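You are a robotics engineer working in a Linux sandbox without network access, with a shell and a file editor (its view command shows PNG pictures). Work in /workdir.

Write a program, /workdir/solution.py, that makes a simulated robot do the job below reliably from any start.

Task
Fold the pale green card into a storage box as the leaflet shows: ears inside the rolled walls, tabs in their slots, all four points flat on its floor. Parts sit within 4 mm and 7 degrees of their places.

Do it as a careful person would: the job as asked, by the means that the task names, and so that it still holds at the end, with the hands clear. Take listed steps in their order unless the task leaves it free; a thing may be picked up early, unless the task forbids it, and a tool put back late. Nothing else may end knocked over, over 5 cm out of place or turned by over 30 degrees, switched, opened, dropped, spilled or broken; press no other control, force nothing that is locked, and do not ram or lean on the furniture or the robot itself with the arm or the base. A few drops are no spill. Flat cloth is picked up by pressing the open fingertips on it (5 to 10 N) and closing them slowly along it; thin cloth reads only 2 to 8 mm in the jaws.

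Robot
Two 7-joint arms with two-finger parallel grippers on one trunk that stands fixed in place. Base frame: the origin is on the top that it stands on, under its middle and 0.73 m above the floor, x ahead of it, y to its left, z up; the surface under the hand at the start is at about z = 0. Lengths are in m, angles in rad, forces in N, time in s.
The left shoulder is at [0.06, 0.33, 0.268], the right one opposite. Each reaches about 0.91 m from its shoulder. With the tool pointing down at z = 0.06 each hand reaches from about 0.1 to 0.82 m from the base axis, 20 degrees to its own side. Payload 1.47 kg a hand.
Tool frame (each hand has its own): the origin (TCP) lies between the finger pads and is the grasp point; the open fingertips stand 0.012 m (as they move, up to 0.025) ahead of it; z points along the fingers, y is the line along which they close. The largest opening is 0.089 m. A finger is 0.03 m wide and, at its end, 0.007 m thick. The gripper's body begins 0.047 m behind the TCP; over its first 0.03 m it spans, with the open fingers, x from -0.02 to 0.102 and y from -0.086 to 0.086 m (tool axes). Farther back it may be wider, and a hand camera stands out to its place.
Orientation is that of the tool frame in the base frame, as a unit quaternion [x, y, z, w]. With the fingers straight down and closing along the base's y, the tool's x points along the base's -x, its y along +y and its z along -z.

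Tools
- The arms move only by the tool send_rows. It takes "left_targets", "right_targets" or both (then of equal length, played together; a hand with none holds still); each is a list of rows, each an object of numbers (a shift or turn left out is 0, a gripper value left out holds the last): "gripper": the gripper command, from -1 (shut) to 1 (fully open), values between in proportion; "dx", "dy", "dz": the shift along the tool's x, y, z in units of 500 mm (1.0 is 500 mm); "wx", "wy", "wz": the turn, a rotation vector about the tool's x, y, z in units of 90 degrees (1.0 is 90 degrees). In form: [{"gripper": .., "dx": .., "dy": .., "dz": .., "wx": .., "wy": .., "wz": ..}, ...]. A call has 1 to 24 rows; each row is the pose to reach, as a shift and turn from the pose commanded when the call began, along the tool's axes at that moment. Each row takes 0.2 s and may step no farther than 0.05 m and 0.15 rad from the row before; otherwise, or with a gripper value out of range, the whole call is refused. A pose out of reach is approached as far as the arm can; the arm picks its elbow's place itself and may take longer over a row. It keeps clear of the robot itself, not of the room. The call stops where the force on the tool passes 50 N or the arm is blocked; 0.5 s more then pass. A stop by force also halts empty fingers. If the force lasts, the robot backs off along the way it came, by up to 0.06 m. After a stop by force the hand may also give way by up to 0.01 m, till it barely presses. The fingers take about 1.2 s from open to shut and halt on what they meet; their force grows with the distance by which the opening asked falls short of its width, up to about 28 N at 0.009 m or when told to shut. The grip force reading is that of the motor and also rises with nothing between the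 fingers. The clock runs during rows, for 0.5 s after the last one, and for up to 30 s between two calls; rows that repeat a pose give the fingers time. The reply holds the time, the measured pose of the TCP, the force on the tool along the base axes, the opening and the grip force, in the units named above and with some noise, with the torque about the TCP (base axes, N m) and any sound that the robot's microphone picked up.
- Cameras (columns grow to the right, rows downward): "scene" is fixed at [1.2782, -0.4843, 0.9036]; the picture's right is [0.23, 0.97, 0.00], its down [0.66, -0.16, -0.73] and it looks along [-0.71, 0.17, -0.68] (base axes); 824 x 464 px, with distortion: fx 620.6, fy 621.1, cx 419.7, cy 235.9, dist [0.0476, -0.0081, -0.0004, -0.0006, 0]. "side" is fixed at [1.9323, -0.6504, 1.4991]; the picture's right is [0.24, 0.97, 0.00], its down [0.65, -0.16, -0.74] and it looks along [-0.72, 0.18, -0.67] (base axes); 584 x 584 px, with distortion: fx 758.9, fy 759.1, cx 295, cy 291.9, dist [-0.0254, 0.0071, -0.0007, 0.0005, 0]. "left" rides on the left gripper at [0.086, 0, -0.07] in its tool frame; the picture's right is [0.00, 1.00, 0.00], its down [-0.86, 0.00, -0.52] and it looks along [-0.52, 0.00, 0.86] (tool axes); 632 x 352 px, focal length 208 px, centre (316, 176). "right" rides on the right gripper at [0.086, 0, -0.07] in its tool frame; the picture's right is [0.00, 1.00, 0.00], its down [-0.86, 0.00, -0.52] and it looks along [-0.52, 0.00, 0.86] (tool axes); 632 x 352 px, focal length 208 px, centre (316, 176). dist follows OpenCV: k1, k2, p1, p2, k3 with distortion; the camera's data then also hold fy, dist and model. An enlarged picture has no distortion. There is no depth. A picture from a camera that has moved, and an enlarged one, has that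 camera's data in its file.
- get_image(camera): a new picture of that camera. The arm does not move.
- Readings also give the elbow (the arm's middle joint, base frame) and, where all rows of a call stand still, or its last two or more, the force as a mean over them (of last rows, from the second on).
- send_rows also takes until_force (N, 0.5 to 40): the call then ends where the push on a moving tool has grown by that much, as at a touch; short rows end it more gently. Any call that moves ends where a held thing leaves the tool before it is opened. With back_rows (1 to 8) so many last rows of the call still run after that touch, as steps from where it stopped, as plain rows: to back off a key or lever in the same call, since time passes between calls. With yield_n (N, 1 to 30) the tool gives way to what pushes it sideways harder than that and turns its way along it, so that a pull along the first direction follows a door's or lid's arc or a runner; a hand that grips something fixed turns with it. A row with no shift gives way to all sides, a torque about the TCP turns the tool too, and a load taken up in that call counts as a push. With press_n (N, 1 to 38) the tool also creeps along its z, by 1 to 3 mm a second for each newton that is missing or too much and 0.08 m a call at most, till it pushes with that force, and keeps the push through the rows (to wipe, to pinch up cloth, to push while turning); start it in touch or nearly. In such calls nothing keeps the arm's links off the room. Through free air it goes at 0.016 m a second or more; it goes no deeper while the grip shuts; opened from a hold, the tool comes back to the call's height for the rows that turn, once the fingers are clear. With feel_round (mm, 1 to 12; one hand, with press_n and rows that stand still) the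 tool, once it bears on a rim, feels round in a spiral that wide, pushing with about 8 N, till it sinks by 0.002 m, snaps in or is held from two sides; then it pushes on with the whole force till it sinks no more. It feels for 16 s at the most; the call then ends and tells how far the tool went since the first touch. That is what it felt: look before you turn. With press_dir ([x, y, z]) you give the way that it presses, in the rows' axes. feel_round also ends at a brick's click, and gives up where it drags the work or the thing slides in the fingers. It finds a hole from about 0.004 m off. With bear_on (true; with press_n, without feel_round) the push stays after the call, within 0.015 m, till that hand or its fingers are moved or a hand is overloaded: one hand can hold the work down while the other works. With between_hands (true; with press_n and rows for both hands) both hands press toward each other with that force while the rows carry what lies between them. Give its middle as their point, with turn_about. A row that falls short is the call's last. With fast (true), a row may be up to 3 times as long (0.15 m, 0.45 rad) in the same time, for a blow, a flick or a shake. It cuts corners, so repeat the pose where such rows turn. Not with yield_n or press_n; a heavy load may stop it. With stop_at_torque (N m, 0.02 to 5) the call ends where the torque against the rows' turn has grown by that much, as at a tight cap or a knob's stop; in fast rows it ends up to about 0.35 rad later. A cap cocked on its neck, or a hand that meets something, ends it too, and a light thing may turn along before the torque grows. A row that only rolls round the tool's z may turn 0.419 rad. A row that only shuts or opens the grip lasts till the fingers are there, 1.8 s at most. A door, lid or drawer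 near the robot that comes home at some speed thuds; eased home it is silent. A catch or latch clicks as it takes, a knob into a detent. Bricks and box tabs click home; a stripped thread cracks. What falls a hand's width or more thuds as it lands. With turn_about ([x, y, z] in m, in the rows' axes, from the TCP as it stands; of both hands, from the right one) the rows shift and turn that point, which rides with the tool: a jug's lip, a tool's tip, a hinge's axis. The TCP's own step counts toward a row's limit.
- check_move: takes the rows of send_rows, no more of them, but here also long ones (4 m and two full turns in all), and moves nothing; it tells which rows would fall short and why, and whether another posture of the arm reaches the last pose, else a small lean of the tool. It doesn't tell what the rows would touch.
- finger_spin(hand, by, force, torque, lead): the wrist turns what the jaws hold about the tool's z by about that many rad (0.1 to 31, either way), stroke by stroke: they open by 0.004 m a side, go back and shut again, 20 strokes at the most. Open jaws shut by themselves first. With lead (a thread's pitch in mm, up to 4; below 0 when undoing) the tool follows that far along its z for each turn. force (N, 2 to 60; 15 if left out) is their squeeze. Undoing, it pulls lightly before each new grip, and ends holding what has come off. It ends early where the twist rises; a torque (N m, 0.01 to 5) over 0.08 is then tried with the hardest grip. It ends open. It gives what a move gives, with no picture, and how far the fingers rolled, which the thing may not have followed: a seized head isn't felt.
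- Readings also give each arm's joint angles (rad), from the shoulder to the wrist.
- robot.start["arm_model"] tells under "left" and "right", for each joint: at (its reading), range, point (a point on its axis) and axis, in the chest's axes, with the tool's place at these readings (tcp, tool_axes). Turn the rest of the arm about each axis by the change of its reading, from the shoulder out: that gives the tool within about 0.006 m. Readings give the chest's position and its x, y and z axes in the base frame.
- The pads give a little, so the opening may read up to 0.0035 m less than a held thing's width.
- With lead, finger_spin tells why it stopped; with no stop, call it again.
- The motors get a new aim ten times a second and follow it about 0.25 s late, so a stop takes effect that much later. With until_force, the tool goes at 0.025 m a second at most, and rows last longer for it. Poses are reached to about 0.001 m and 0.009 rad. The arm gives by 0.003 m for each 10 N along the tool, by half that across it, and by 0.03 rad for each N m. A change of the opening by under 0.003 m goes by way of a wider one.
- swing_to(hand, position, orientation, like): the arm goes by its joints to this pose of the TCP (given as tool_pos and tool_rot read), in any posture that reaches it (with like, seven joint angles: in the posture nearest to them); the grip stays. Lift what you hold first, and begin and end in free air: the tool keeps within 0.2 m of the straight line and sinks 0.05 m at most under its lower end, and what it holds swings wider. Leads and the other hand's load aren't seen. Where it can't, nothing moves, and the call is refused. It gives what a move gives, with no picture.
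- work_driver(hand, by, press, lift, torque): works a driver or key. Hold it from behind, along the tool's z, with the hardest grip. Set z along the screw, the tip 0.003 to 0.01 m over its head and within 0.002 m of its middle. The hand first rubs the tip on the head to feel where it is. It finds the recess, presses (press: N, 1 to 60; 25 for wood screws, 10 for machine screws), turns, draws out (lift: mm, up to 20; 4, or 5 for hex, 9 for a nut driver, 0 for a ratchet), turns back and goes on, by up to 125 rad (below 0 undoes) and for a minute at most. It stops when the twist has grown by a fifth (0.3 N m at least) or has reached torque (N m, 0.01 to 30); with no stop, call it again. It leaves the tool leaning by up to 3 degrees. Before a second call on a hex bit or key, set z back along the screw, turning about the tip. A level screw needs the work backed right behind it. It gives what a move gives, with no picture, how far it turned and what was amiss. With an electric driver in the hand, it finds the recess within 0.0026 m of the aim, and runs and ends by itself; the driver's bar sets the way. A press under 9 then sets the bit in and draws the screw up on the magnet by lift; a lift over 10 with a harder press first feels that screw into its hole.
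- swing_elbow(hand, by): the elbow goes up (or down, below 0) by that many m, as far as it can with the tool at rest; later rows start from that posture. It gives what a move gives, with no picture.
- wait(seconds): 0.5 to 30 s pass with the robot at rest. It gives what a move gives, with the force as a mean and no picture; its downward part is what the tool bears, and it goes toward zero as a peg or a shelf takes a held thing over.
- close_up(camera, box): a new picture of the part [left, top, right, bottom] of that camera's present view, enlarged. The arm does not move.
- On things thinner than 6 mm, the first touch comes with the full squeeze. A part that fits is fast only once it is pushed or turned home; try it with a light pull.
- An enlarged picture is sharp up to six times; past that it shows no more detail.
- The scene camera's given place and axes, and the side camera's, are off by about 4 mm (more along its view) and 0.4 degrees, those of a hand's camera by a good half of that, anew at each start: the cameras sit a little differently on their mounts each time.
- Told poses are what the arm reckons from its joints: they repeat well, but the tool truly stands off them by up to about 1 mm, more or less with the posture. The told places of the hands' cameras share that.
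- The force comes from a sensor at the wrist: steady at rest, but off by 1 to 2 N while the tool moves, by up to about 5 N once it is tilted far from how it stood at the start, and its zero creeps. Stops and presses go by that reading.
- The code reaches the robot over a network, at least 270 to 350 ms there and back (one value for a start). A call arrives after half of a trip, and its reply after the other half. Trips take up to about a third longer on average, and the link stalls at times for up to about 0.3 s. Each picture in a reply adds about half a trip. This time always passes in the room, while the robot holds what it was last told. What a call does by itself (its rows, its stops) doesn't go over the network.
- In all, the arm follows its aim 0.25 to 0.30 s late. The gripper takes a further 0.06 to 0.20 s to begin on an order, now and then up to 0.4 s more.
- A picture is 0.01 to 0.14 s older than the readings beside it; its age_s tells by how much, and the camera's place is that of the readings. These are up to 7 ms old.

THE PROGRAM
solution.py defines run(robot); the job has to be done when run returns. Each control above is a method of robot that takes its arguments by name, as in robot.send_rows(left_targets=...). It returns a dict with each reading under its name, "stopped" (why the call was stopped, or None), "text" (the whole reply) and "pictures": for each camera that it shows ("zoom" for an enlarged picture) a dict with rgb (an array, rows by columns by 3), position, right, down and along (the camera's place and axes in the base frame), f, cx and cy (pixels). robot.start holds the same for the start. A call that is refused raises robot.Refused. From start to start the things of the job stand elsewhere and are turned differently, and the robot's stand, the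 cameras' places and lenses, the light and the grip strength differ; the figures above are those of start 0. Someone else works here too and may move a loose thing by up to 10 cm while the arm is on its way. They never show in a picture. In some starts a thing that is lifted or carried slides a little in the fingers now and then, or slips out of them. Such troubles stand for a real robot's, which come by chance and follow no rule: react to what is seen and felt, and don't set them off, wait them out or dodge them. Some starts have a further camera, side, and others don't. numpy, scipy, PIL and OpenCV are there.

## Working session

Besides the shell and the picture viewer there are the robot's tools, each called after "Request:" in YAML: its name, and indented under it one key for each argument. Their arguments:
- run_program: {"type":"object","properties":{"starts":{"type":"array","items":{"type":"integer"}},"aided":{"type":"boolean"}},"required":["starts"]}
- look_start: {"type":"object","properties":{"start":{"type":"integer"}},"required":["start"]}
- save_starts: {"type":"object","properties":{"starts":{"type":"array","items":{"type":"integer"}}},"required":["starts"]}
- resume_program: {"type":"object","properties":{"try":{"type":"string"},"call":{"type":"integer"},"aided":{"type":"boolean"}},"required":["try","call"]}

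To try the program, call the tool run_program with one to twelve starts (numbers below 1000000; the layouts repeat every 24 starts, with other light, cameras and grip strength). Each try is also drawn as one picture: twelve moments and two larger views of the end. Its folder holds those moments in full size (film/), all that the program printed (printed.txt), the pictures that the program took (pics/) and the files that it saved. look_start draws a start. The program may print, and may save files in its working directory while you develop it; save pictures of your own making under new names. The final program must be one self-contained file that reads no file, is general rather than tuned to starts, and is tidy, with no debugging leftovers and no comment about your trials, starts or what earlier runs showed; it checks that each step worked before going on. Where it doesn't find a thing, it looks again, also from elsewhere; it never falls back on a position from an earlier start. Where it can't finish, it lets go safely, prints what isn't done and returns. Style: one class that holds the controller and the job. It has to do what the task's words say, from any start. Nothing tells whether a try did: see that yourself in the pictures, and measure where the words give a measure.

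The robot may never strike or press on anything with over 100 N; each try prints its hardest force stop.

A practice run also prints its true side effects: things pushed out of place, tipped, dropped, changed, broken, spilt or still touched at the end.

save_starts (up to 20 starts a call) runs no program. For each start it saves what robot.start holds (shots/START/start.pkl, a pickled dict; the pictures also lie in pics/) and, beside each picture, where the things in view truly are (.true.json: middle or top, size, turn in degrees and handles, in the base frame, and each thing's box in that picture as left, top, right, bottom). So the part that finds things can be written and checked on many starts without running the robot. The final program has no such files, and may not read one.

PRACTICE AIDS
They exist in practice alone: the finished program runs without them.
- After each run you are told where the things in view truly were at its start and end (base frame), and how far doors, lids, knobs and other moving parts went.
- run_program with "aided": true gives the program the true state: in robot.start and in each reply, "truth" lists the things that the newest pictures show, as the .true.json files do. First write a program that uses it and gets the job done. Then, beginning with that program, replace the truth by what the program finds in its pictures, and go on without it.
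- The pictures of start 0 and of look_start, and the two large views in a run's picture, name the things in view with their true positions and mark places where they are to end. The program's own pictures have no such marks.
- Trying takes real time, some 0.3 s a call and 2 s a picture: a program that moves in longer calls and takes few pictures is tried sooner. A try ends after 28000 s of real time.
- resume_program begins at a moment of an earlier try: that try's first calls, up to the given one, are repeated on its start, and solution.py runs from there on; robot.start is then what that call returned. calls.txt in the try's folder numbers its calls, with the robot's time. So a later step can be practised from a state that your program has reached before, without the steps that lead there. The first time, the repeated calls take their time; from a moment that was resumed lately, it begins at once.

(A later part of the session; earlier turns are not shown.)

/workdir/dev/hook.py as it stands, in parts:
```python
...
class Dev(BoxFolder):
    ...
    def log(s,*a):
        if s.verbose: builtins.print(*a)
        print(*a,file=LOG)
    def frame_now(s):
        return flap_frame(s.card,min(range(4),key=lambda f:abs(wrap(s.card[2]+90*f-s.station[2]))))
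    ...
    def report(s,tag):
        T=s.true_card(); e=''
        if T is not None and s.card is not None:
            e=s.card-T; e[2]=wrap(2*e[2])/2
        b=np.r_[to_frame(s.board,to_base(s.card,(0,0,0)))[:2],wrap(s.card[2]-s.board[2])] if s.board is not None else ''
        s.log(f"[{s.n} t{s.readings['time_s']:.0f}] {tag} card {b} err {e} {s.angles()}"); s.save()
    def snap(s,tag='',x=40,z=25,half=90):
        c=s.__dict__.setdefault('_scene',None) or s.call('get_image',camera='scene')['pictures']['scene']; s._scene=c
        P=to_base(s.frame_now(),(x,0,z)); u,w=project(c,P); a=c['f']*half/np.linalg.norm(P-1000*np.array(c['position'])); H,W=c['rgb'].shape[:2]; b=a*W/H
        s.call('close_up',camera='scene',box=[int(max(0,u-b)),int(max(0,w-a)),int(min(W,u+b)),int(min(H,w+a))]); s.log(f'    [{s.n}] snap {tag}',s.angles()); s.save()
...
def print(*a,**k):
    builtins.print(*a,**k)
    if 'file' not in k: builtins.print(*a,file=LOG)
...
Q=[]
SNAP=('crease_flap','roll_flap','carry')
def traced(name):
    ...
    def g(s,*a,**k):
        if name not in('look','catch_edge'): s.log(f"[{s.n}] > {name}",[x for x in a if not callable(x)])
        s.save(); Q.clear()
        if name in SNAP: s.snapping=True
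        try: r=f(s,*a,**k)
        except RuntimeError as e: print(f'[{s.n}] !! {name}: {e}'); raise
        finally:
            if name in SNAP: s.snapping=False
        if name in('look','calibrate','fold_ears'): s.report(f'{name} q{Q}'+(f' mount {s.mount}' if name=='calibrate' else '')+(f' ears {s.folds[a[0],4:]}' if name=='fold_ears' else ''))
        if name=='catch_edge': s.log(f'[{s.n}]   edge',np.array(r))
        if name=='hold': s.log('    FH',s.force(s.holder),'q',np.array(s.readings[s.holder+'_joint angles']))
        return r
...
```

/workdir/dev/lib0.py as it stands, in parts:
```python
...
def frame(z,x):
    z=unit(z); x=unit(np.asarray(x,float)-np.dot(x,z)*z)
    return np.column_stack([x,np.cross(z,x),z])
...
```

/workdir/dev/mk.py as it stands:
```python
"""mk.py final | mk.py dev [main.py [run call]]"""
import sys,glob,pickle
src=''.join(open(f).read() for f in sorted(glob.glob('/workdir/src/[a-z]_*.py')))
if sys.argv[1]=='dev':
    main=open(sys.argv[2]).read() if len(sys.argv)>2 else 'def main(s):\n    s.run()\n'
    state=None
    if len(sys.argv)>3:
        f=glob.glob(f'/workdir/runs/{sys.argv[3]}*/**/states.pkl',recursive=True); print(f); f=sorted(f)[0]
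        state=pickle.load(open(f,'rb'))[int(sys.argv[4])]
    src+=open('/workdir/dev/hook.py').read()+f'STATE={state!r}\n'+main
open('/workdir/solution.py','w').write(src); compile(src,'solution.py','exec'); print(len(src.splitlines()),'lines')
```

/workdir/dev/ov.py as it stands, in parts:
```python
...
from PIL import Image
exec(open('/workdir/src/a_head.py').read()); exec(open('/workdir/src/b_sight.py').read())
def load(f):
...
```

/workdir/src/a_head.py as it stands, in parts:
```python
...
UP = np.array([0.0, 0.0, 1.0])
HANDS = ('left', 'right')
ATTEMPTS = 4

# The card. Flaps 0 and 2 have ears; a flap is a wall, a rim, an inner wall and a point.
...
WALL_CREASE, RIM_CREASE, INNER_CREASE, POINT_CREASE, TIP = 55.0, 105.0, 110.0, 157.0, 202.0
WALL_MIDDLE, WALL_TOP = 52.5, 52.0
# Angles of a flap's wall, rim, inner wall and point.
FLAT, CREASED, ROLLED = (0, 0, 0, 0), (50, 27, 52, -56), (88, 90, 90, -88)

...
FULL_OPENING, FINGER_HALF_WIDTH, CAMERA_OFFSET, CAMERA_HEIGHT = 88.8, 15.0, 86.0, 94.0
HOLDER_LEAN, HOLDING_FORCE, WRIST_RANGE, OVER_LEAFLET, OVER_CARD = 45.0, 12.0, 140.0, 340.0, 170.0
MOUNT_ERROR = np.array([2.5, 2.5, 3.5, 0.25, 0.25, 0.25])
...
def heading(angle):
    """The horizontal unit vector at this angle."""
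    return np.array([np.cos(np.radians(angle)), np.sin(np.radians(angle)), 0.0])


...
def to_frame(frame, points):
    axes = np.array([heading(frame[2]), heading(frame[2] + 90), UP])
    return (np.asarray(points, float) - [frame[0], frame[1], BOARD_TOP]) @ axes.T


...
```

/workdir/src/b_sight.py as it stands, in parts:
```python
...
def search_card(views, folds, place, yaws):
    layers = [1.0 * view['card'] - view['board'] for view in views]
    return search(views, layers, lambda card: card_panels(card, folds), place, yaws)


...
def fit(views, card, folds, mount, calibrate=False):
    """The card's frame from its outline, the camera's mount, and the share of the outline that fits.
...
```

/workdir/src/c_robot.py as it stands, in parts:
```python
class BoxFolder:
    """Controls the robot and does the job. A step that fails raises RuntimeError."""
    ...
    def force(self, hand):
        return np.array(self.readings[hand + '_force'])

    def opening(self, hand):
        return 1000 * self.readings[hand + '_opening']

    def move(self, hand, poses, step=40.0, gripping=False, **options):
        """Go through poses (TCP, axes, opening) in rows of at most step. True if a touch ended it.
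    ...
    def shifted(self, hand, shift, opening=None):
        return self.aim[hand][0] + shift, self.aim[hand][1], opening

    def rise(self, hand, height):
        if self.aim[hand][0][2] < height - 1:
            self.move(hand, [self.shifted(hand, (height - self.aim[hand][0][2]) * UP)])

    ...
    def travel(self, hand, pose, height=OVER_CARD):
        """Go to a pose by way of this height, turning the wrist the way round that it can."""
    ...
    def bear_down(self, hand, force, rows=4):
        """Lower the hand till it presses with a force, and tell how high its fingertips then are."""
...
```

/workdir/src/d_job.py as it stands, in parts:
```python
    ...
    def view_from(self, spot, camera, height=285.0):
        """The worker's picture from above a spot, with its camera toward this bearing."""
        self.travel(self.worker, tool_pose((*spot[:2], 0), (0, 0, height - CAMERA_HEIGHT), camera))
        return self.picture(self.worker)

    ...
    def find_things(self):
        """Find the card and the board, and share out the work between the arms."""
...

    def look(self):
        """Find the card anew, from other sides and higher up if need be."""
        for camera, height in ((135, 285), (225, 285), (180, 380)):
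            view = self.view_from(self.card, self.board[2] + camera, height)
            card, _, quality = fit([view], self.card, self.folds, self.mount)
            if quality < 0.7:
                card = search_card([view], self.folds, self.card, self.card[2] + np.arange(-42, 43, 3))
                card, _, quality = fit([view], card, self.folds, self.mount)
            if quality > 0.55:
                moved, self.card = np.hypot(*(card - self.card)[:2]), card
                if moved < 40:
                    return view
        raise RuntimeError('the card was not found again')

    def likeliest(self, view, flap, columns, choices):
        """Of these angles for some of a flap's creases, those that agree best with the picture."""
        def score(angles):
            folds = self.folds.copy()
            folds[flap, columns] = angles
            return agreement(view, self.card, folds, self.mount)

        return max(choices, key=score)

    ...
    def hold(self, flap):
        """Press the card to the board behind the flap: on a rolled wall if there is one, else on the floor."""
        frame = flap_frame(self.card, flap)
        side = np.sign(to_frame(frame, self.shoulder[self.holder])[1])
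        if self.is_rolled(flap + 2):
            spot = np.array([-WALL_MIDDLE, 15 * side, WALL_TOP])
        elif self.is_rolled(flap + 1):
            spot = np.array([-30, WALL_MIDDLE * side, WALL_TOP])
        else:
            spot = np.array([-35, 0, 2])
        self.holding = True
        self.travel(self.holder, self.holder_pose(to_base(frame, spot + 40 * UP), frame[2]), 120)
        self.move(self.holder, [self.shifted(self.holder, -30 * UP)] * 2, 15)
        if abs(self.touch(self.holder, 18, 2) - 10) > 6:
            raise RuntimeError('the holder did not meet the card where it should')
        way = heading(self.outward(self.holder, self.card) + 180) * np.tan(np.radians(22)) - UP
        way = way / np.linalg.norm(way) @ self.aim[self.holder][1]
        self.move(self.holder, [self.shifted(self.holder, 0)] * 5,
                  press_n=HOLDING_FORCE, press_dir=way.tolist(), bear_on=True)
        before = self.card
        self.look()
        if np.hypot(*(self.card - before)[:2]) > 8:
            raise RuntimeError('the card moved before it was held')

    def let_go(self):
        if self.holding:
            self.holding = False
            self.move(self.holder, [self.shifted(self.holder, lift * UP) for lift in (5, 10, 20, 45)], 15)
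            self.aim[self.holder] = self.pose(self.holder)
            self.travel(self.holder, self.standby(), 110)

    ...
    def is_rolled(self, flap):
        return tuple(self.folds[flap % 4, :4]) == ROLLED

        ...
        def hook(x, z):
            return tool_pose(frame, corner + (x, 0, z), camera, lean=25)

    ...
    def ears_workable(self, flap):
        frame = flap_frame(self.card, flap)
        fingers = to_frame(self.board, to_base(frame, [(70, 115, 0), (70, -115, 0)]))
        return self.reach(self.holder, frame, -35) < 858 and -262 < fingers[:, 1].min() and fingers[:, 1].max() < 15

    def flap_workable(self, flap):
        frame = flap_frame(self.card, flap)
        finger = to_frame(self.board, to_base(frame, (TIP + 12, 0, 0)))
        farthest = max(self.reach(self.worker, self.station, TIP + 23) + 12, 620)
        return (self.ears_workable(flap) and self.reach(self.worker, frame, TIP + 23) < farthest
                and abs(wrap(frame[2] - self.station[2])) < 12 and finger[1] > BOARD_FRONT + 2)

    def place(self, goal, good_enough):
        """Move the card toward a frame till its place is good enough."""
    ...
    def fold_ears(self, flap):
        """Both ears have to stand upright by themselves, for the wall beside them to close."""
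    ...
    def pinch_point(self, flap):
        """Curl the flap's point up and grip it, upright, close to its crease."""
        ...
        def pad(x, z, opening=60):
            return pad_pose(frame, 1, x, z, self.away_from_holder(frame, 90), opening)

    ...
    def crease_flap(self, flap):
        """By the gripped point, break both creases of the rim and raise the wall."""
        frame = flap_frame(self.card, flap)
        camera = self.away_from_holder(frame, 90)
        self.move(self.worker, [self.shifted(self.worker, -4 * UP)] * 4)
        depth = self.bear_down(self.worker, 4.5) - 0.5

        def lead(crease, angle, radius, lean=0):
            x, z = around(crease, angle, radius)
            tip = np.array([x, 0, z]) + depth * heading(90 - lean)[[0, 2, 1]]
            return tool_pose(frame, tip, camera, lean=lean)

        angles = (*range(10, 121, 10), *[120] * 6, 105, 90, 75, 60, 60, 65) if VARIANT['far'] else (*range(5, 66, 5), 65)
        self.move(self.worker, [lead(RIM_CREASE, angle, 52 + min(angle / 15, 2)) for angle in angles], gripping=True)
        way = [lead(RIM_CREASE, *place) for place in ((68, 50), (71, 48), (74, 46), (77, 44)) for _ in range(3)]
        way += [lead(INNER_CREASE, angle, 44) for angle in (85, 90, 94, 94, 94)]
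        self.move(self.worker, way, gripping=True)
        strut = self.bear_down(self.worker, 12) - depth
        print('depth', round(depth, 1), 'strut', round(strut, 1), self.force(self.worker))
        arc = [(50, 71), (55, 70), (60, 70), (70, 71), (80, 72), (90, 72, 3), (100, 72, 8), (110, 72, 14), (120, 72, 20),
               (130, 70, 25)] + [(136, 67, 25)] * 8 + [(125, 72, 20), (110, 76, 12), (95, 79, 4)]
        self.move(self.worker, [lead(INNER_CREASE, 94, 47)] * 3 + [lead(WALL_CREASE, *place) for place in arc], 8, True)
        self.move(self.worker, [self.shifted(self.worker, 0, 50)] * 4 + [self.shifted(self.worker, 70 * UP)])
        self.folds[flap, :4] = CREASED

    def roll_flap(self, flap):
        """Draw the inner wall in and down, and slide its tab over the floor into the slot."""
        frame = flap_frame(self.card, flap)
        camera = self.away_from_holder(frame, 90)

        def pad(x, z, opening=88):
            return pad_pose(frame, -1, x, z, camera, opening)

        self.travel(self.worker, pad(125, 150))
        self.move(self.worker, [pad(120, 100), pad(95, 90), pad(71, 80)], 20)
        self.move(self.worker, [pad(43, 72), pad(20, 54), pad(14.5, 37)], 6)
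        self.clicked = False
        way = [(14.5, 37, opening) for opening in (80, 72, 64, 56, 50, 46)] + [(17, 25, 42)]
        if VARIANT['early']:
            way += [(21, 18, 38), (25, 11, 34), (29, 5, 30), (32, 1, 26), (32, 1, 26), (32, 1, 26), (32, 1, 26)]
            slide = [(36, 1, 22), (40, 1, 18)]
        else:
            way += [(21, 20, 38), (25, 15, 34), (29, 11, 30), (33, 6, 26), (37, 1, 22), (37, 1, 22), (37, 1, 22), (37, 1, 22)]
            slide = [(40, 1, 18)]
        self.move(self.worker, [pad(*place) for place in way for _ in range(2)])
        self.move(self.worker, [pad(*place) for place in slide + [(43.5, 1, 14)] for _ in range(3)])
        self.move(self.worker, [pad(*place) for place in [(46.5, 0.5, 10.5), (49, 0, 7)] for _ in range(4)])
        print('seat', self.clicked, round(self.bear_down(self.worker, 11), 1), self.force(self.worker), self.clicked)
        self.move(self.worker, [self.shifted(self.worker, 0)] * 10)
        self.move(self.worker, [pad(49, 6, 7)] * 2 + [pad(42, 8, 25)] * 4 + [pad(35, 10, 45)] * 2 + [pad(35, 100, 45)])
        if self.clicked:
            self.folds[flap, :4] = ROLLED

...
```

View /workdir/pics/m.png

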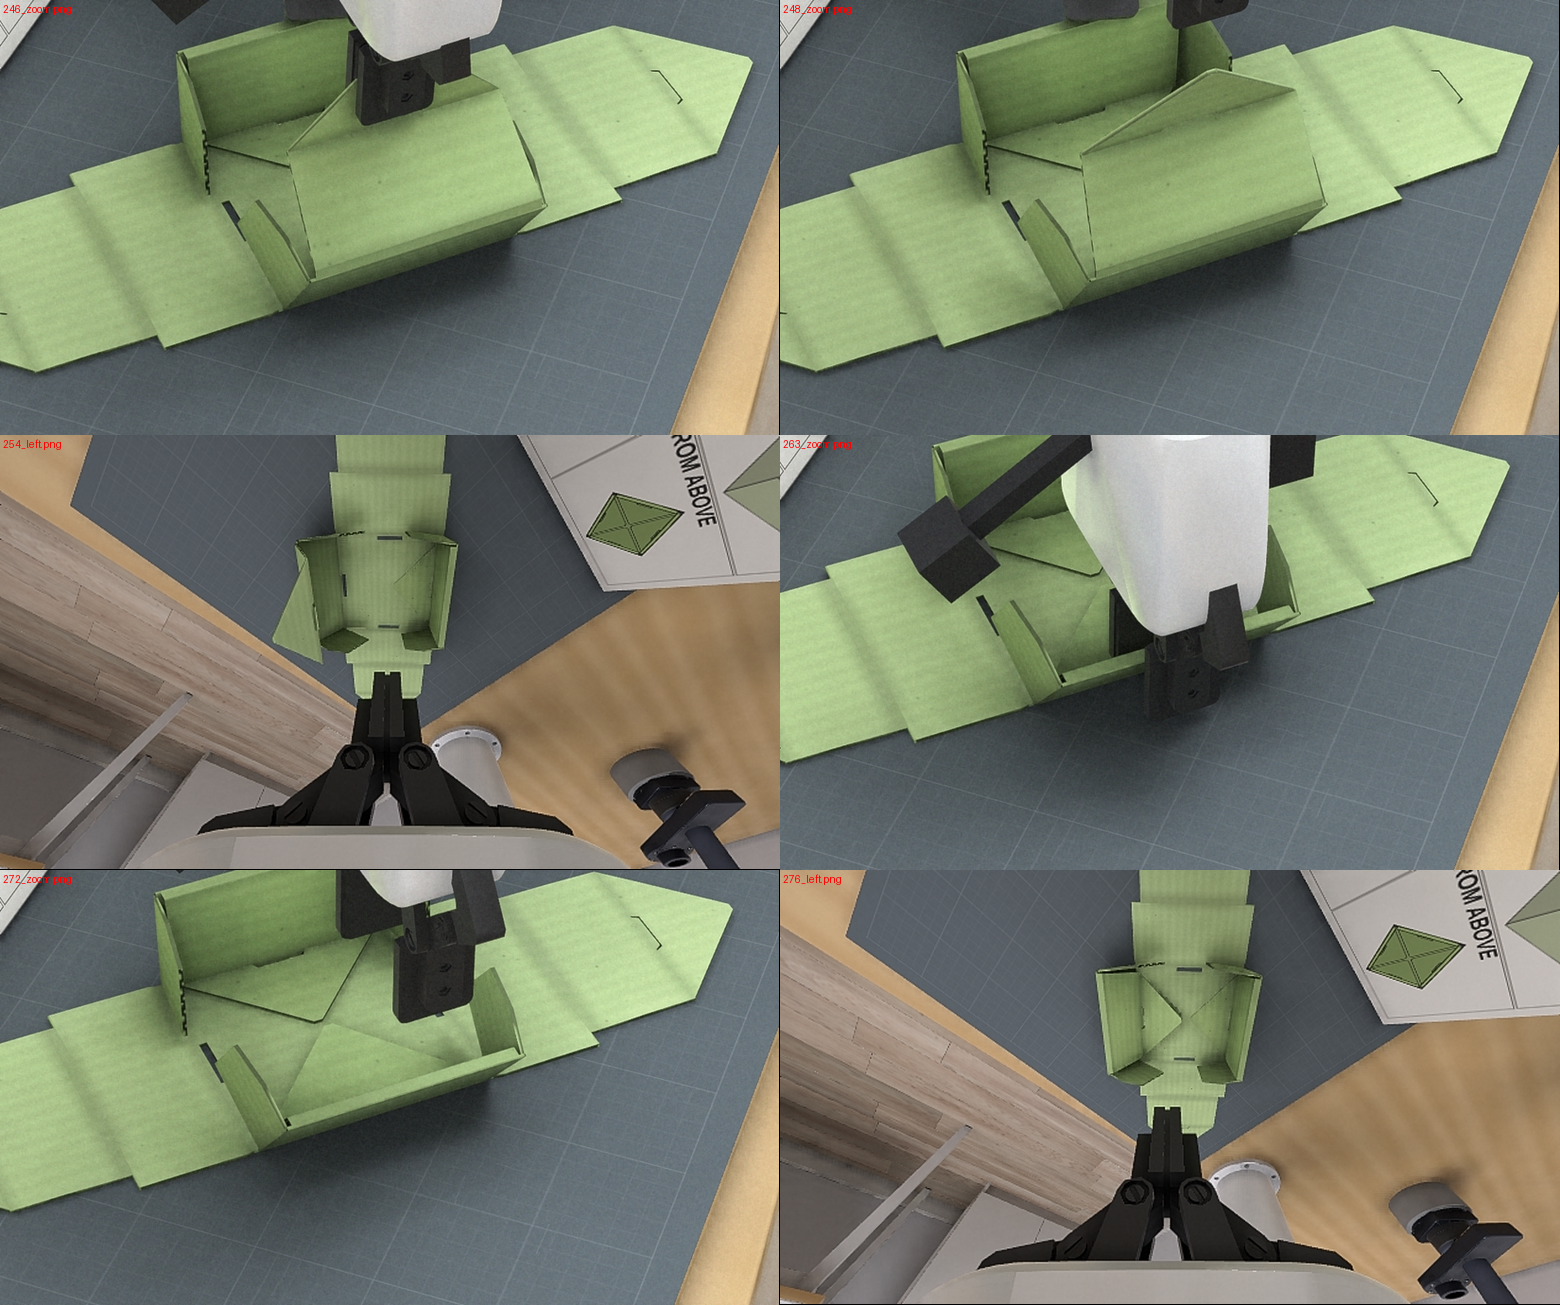

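```bash
cd /workdir
cat > dev/ed.py <<'E'
def sub(p,a,b,n=1):
    s=open(p).read(); assert s.count(a)>=1,(p,a); open(p,'w').write(s.replace(a,b) if n==0 else s.replace(a,b,n))
def between(p,a,b,new):
    s=open(p).read(); i=s.index(a); j=s.index(b,i) if b else len(s); open(p,'w').write(s[:i]+new+s[j:])
H,S,R,J=['/workdir/src/'+f for f in('a_head.py','b_sight.py','c_robot.py','d_job.py')]
E
grep -h ' FH \[.*q \[' runs/053_start{1,2,4}/log.txt | grep '^    FH' | cut -c1-60; grep -h '^    FH' runs/053_start{1,2}/log.txt
python - <<'E'
exec(open('/workdir/dev/ed.py').read())
sub(H,"ATTEMPTS = 4\n","ATTEMPTS, MISHAPS = 4, 10\n")
sub(H,"FLAT, CREASED, ROLLED = (0, 0, 0, 0), (50, 27, 52, -56), (88, 90, 90, -88)","FLAT, ROLLED = (0, 0, 0, 0), (88, 90, 90, -88)\nCREASED, LEANING = (48, 30, 42, -54), (58, 118, 62, -58)")
sub(H,"340.0, 170.0","340.0, 190.0")
between(J,"    def look(self):","    def likeliest",'''    def look(self):
        """Find the card anew, from other sides and higher up if need be, and see which walls stand."""
        for camera, height in ((135, 285), (225, 285), (180, 380), (135, 285)):
            view = self.view_from(self.card, self.board[2] + camera, height)
            card, _, quality = fit([view], self.card, self.folds, self.mount)
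            if quality < 0.7:
                found = search_card([view], self.folds, self.card, self.card[2] + np.arange(-42, 43, 3))
                card, _, quality = max((card, _, quality), fit([view], found, self.folds, self.mount), key=lambda result: result[2])
            if quality < 0.4:
                continue
            moved, before, self.card = np.hypot(*(card - self.card)[:2]), self.folds.copy(), card
            for flap in np.flatnonzero(self.folds[:, 0]):
                self.folds[flap, :4] = self.likeliest(view, flap, slice(4), (ROLLED, CREASED, LEANING))
            if (self.folds != before).any():
                self.card, _, quality = fit([view], card, self.folds, self.mount)
            if quality > 0.55 and moved < 40:
                return
        raise RuntimeError('the card was not found again')

''')
between(J,"        if self.is_rolled(flap + 2):","        self.holding = True",'''        if self.is_rolled(flap + 2):
            spot, inward = np.array([-WALL_MIDDLE, 22 * side, WALL_TOP]), heading(frame[2])
        elif self.is_rolled(flap + side):
            spot, inward = np.array([-30, WALL_MIDDLE * side, WALL_TOP]), heading(frame[2] - 90 * side)
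        else:
            spot, inward = np.array([-37, 20 * side, 2]), 0
''')
sub(J,"side = np.sign(to_frame(frame, self.shoulder[self.holder])[1])","side = int(np.sign(to_frame(frame, self.shoulder[self.holder])[1]))")
sub(J,"* np.tan(np.radians(22)) - UP","* np.tan(np.radians(22)) + 0.25 * inward - UP")
between(J,"        angles = (*range(10, 121, 10)","        self.move(self.worker, [self.shifted(self.worker, 0, 50)] * 4",'''        self.move(self.worker, [lead(RIM_CREASE, a, 52 + min(a / 15, 2)) for a in range(5, VARIANT['angle'] + 1, 5)], gripping=True)
        angle, radius, push = VARIANT['angle'], 51.0, 0.0
        while push < VARIANT['force'] - 1.5 and radius > 37:
            angle, radius = angle + 1.5, radius - min(0.5 * (VARIANT['force'] - push), 3.5)
            self.move(self.worker, [lead(RIM_CREASE, angle, radius)] * 3, gripping=True)
            along, up, _ = heading(angle)
            push = self.force(self.worker) @ (along * heading(frame[2]) + up * UP)
        print('depth', round(depth, 1), 'ramp', angle, round(radius, 1), round(push, 1))
        self.snap()
        sweep = np.linspace(angle, 100, 12)
        way = [lead(RIM_CREASE, a, np.interp(a, (78, 100), (radius, 46.5))) for a in sweep]
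        self.move(self.worker, way + way[-1:] * 5, gripping=True)
        arc = [(52, 68), (60, 69), (70, 71), (80, 72), (90, 72, 3), (100, 72, 8), (110, 72, 14), (120, 72, 20),
               (130, 70, 25)] + [(136, 67, 25)] * 8 + [(125, 72, 20), (110, 76, 12), (95, 79, 4)]
        self.move(self.worker, [lead(WALL_CREASE, *place) for place in arc], 8, True)
''')
between(J,"        self.travel(self.worker, pad(125, 150))",None,'''        self.travel(self.worker, pad(148, 130))
        self.move(self.worker, [pad(148, 85), pad(130, 78), pad(71, 78)], 15)
        self.move(self.worker, [pad(43, 72), pad(20, 54), pad(14.5, 37)], 6)
        self.snap()
        self.clicked = False
        way = [(14.5, 36, 80), (15, 33, 71), (16, 29, 62), (17.5, 25, 53), (21, 18, 44), (25, 12, 36), (29, 7, 30), (33, 3, 26)]
        self.move(self.worker, [pad(*place) for place in way for _ in range(2)] + [pad(35, 1, 22.5)] * 8)
        slide = ((39, 1, 19), (43, 1, 14.5), (46.5, 0.5, 10.5), (49.3, 0, 7), (49.3, 0, 7))
        self.move(self.worker, [pad(*place) for place in slide for _ in range(3)])
        self.move(self.worker, [pad(47, 0, 11)] * 4)
        print('seat', self.clicked, round(self.bear_down(self.worker, 10), 1), self.force(self.worker), self.clicked)
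        self.move(self.worker, [self.shifted(self.worker, 0)] * 6)
        self.move(self.worker, [pad(47, 7, 11)] * 2 + [pad(42, 9, 25)] * 3 + [pad(35, 10, 45)] * 2 + [pad(35, 100, 45)])
        self.folds[flap, :4] = ROLLED if self.clicked else CREASED

    # The job

    def fold_flap(self, flap):
        """Bring a flap to the station and fold it from where it has got to."""
        goal = self.station - [0, 0, 90 * flap]
        if flap == 0 and self.folds[flap, 4:].min() < 77:
            self.place(goal - 20 * heading(self.board[2] + 90), lambda: self.ears_workable(flap))
            self.hold(flap)
            self.fold_ears(flap)
        self.place(goal, lambda: self.flap_workable(flap))
        if not self.holding:
            self.hold(flap)
        if not self.folds[flap, 0]:
            if flap == 2 and self.folds[flap, 4:].min() < 77:
                self.fold_ears(flap)
            self.pinch_point(flap)
            self.crease_flap(flap)
            self.look()
        self.roll_flap(flap)
        self.withdraw()
        self.look()
        if not self.is_rolled(flap):
            raise RuntimeError('a wall does not stand with its tab in the slot')

    def withdraw(self):
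        """Free the worker while the card is still held down, then the holder."""
        if self.aim[self.worker][0][2] < 100:
            self.move(self.worker, [self.shifted(self.worker, 4 * UP, max(self.opening(self.worker), 45))] * 4)
        self.rise(self.worker, OVER_CARD)
        self.let_go()

    def unfinished(self):
        return [flap for flap in (0, 2, 1, 3) if not self.is_rolled(flap)]

    def run(self):
        troubled = False
        for _ in range(MISHAPS):
            try:
                if self.home is None:
                    self.find_things()
                elif troubled:
                    self.withdraw()
                    self.look()
                while self.unfinished():
                    self.fold_flap(self.unfinished()[0])
                print('The box is folded.')
                return
            except (RuntimeError, self.robot.Refused) as trouble:
                print('Trouble:', trouble)
                troubled = True
        self.withdraw()


def run(robot):
    BoxFolder(robot).run()
''')
sub('/workdir/dev/hook.py',"s.report(f'{name} q{Q}'","s.report(f'{name} q{Q} {s.folds[:,0]}'")
sub('/workdir/dev/hook.py',"SNAP=('crease_flap','roll_flap','carry')","SNAP=('crease_flap','roll_flap')")
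sub('/workdir/dev/hook.py',"        if name=='hold': s.log('    FH',s.force(s.holder),","        if name=='hold': K=s.frame_now(); s.log('  FH',np.array([heading(K[2]),heading(K[2]+90),UP])@s.force(s.holder),")
E
cat > dev/m2.py <<'E'
VARIANT={}; MISHAPS=3
TAB={(0.4611,-0.0337):(50,17),(0.4617,-0.0331):(60,17),(0.4623,-0.0086):(55,20),(0.4042,0.4972):(60,17),(0.3898,0.5086):(50,15),(0.3469,0.4062):(55,20)}
def main(s):
    p=s.robot.start['left_tool_pos']; k=min(TAB,key=lambda k:np.hypot(k[0]-p[0],k[1]-p[1]))
    VARIANT.update(angle=TAB[k][0],force=TAB[k][1]); print(VARIANT)
    s.run(); s.snap('end',0,25,70)
E
cat > dev/s.sh <<'E'
#!/bin/bash
# s.sh run start : compact trace
grep -E 'snap|depth|seat|click|look|leant|held|!!|Trouble|  FH|ears|short|reach' runs/$(printf %03d $1)_start$2/log.txt | grep -v '^    \[[0-9]*\] [lr] tip' | grep -v '> fold' | sed 's/  */ /g; s/card \[.*err//; s/snap //; s/ q \[.*//' | sed -E 's/,8[0-9],8[0-9]( |$)/ /g' | cut -c1-${3:-110} | awk '{k=$0; sub(/^ *\[[0-9]+\] /,"",k); if(k!=last)print; last=k}' | tr '\n' ';'; echo
E
chmod +x dev/s.sh; python dev/mk.py dev dev/m2.py
```

```text
    FH [ 1.   2.9 10.7] q [ 1.1  1.1 -0.   1.4 -0.4 -0.1 -1.
    FH [ 0.9 -0.3 12.1] q [ 1.2  0.8 -0.1  1.7 -0.5 -0.2 -1.
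    FH [-0.1  0.6 11.9] q [ 1.2  0.8 -0.1  1.6 -0.7 -0.2 -0.
    FH [ 1.9 -1.9 11.2] q [ 1.   1.  -0.1  1.5 -0.5 -0.2 -1.
    FH [-0.2 -0.4 12.7] q [ 1.3  0.8 -0.4  2.  -0.4 -0.5 -1.
    FH [-0.8  0.6 12.9] q [ 1.4  0.6 -0.6  2.1 -0.6 -0.5 -0.
    FH [-0.1  1.9 11.2] q [ 1.1  1.1  0.   1.2 -0.3 -0.  -1.
    FH [ 0.1  0.3 12.4] q [ 1.1  0.9 -0.   1.6 -0.4 -0.1 -1.
    FH [ 1.   2.9 10.7] q [ 1.1  1.1 -0.   1.4 -0.4 -0.1 -1.2]
    FH [ 0.9 -0.3 12.1] q [ 1.2  0.8 -0.1  1.7 -0.5 -0.2 -1. ]
    FH [-0.1  0.6 11.9] q [ 1.2  0.8 -0.1  1.6 -0.7 -0.2 -0.9]
    FH [ 1.9 -1.9 11.2] q [ 1.   1.  -0.1  1.5 -0.5 -0.2 -1.1]
    FH [-0.2 -0.4 12.7] q [ 1.3  0.8 -0.4  2.  -0.4 -0.5 -1. ]
    FH [-0.8  0.6 12.9] q [ 1.4  0.6 -0.6  2.1 -0.6 -0.5 -0.8]
963 lines
```

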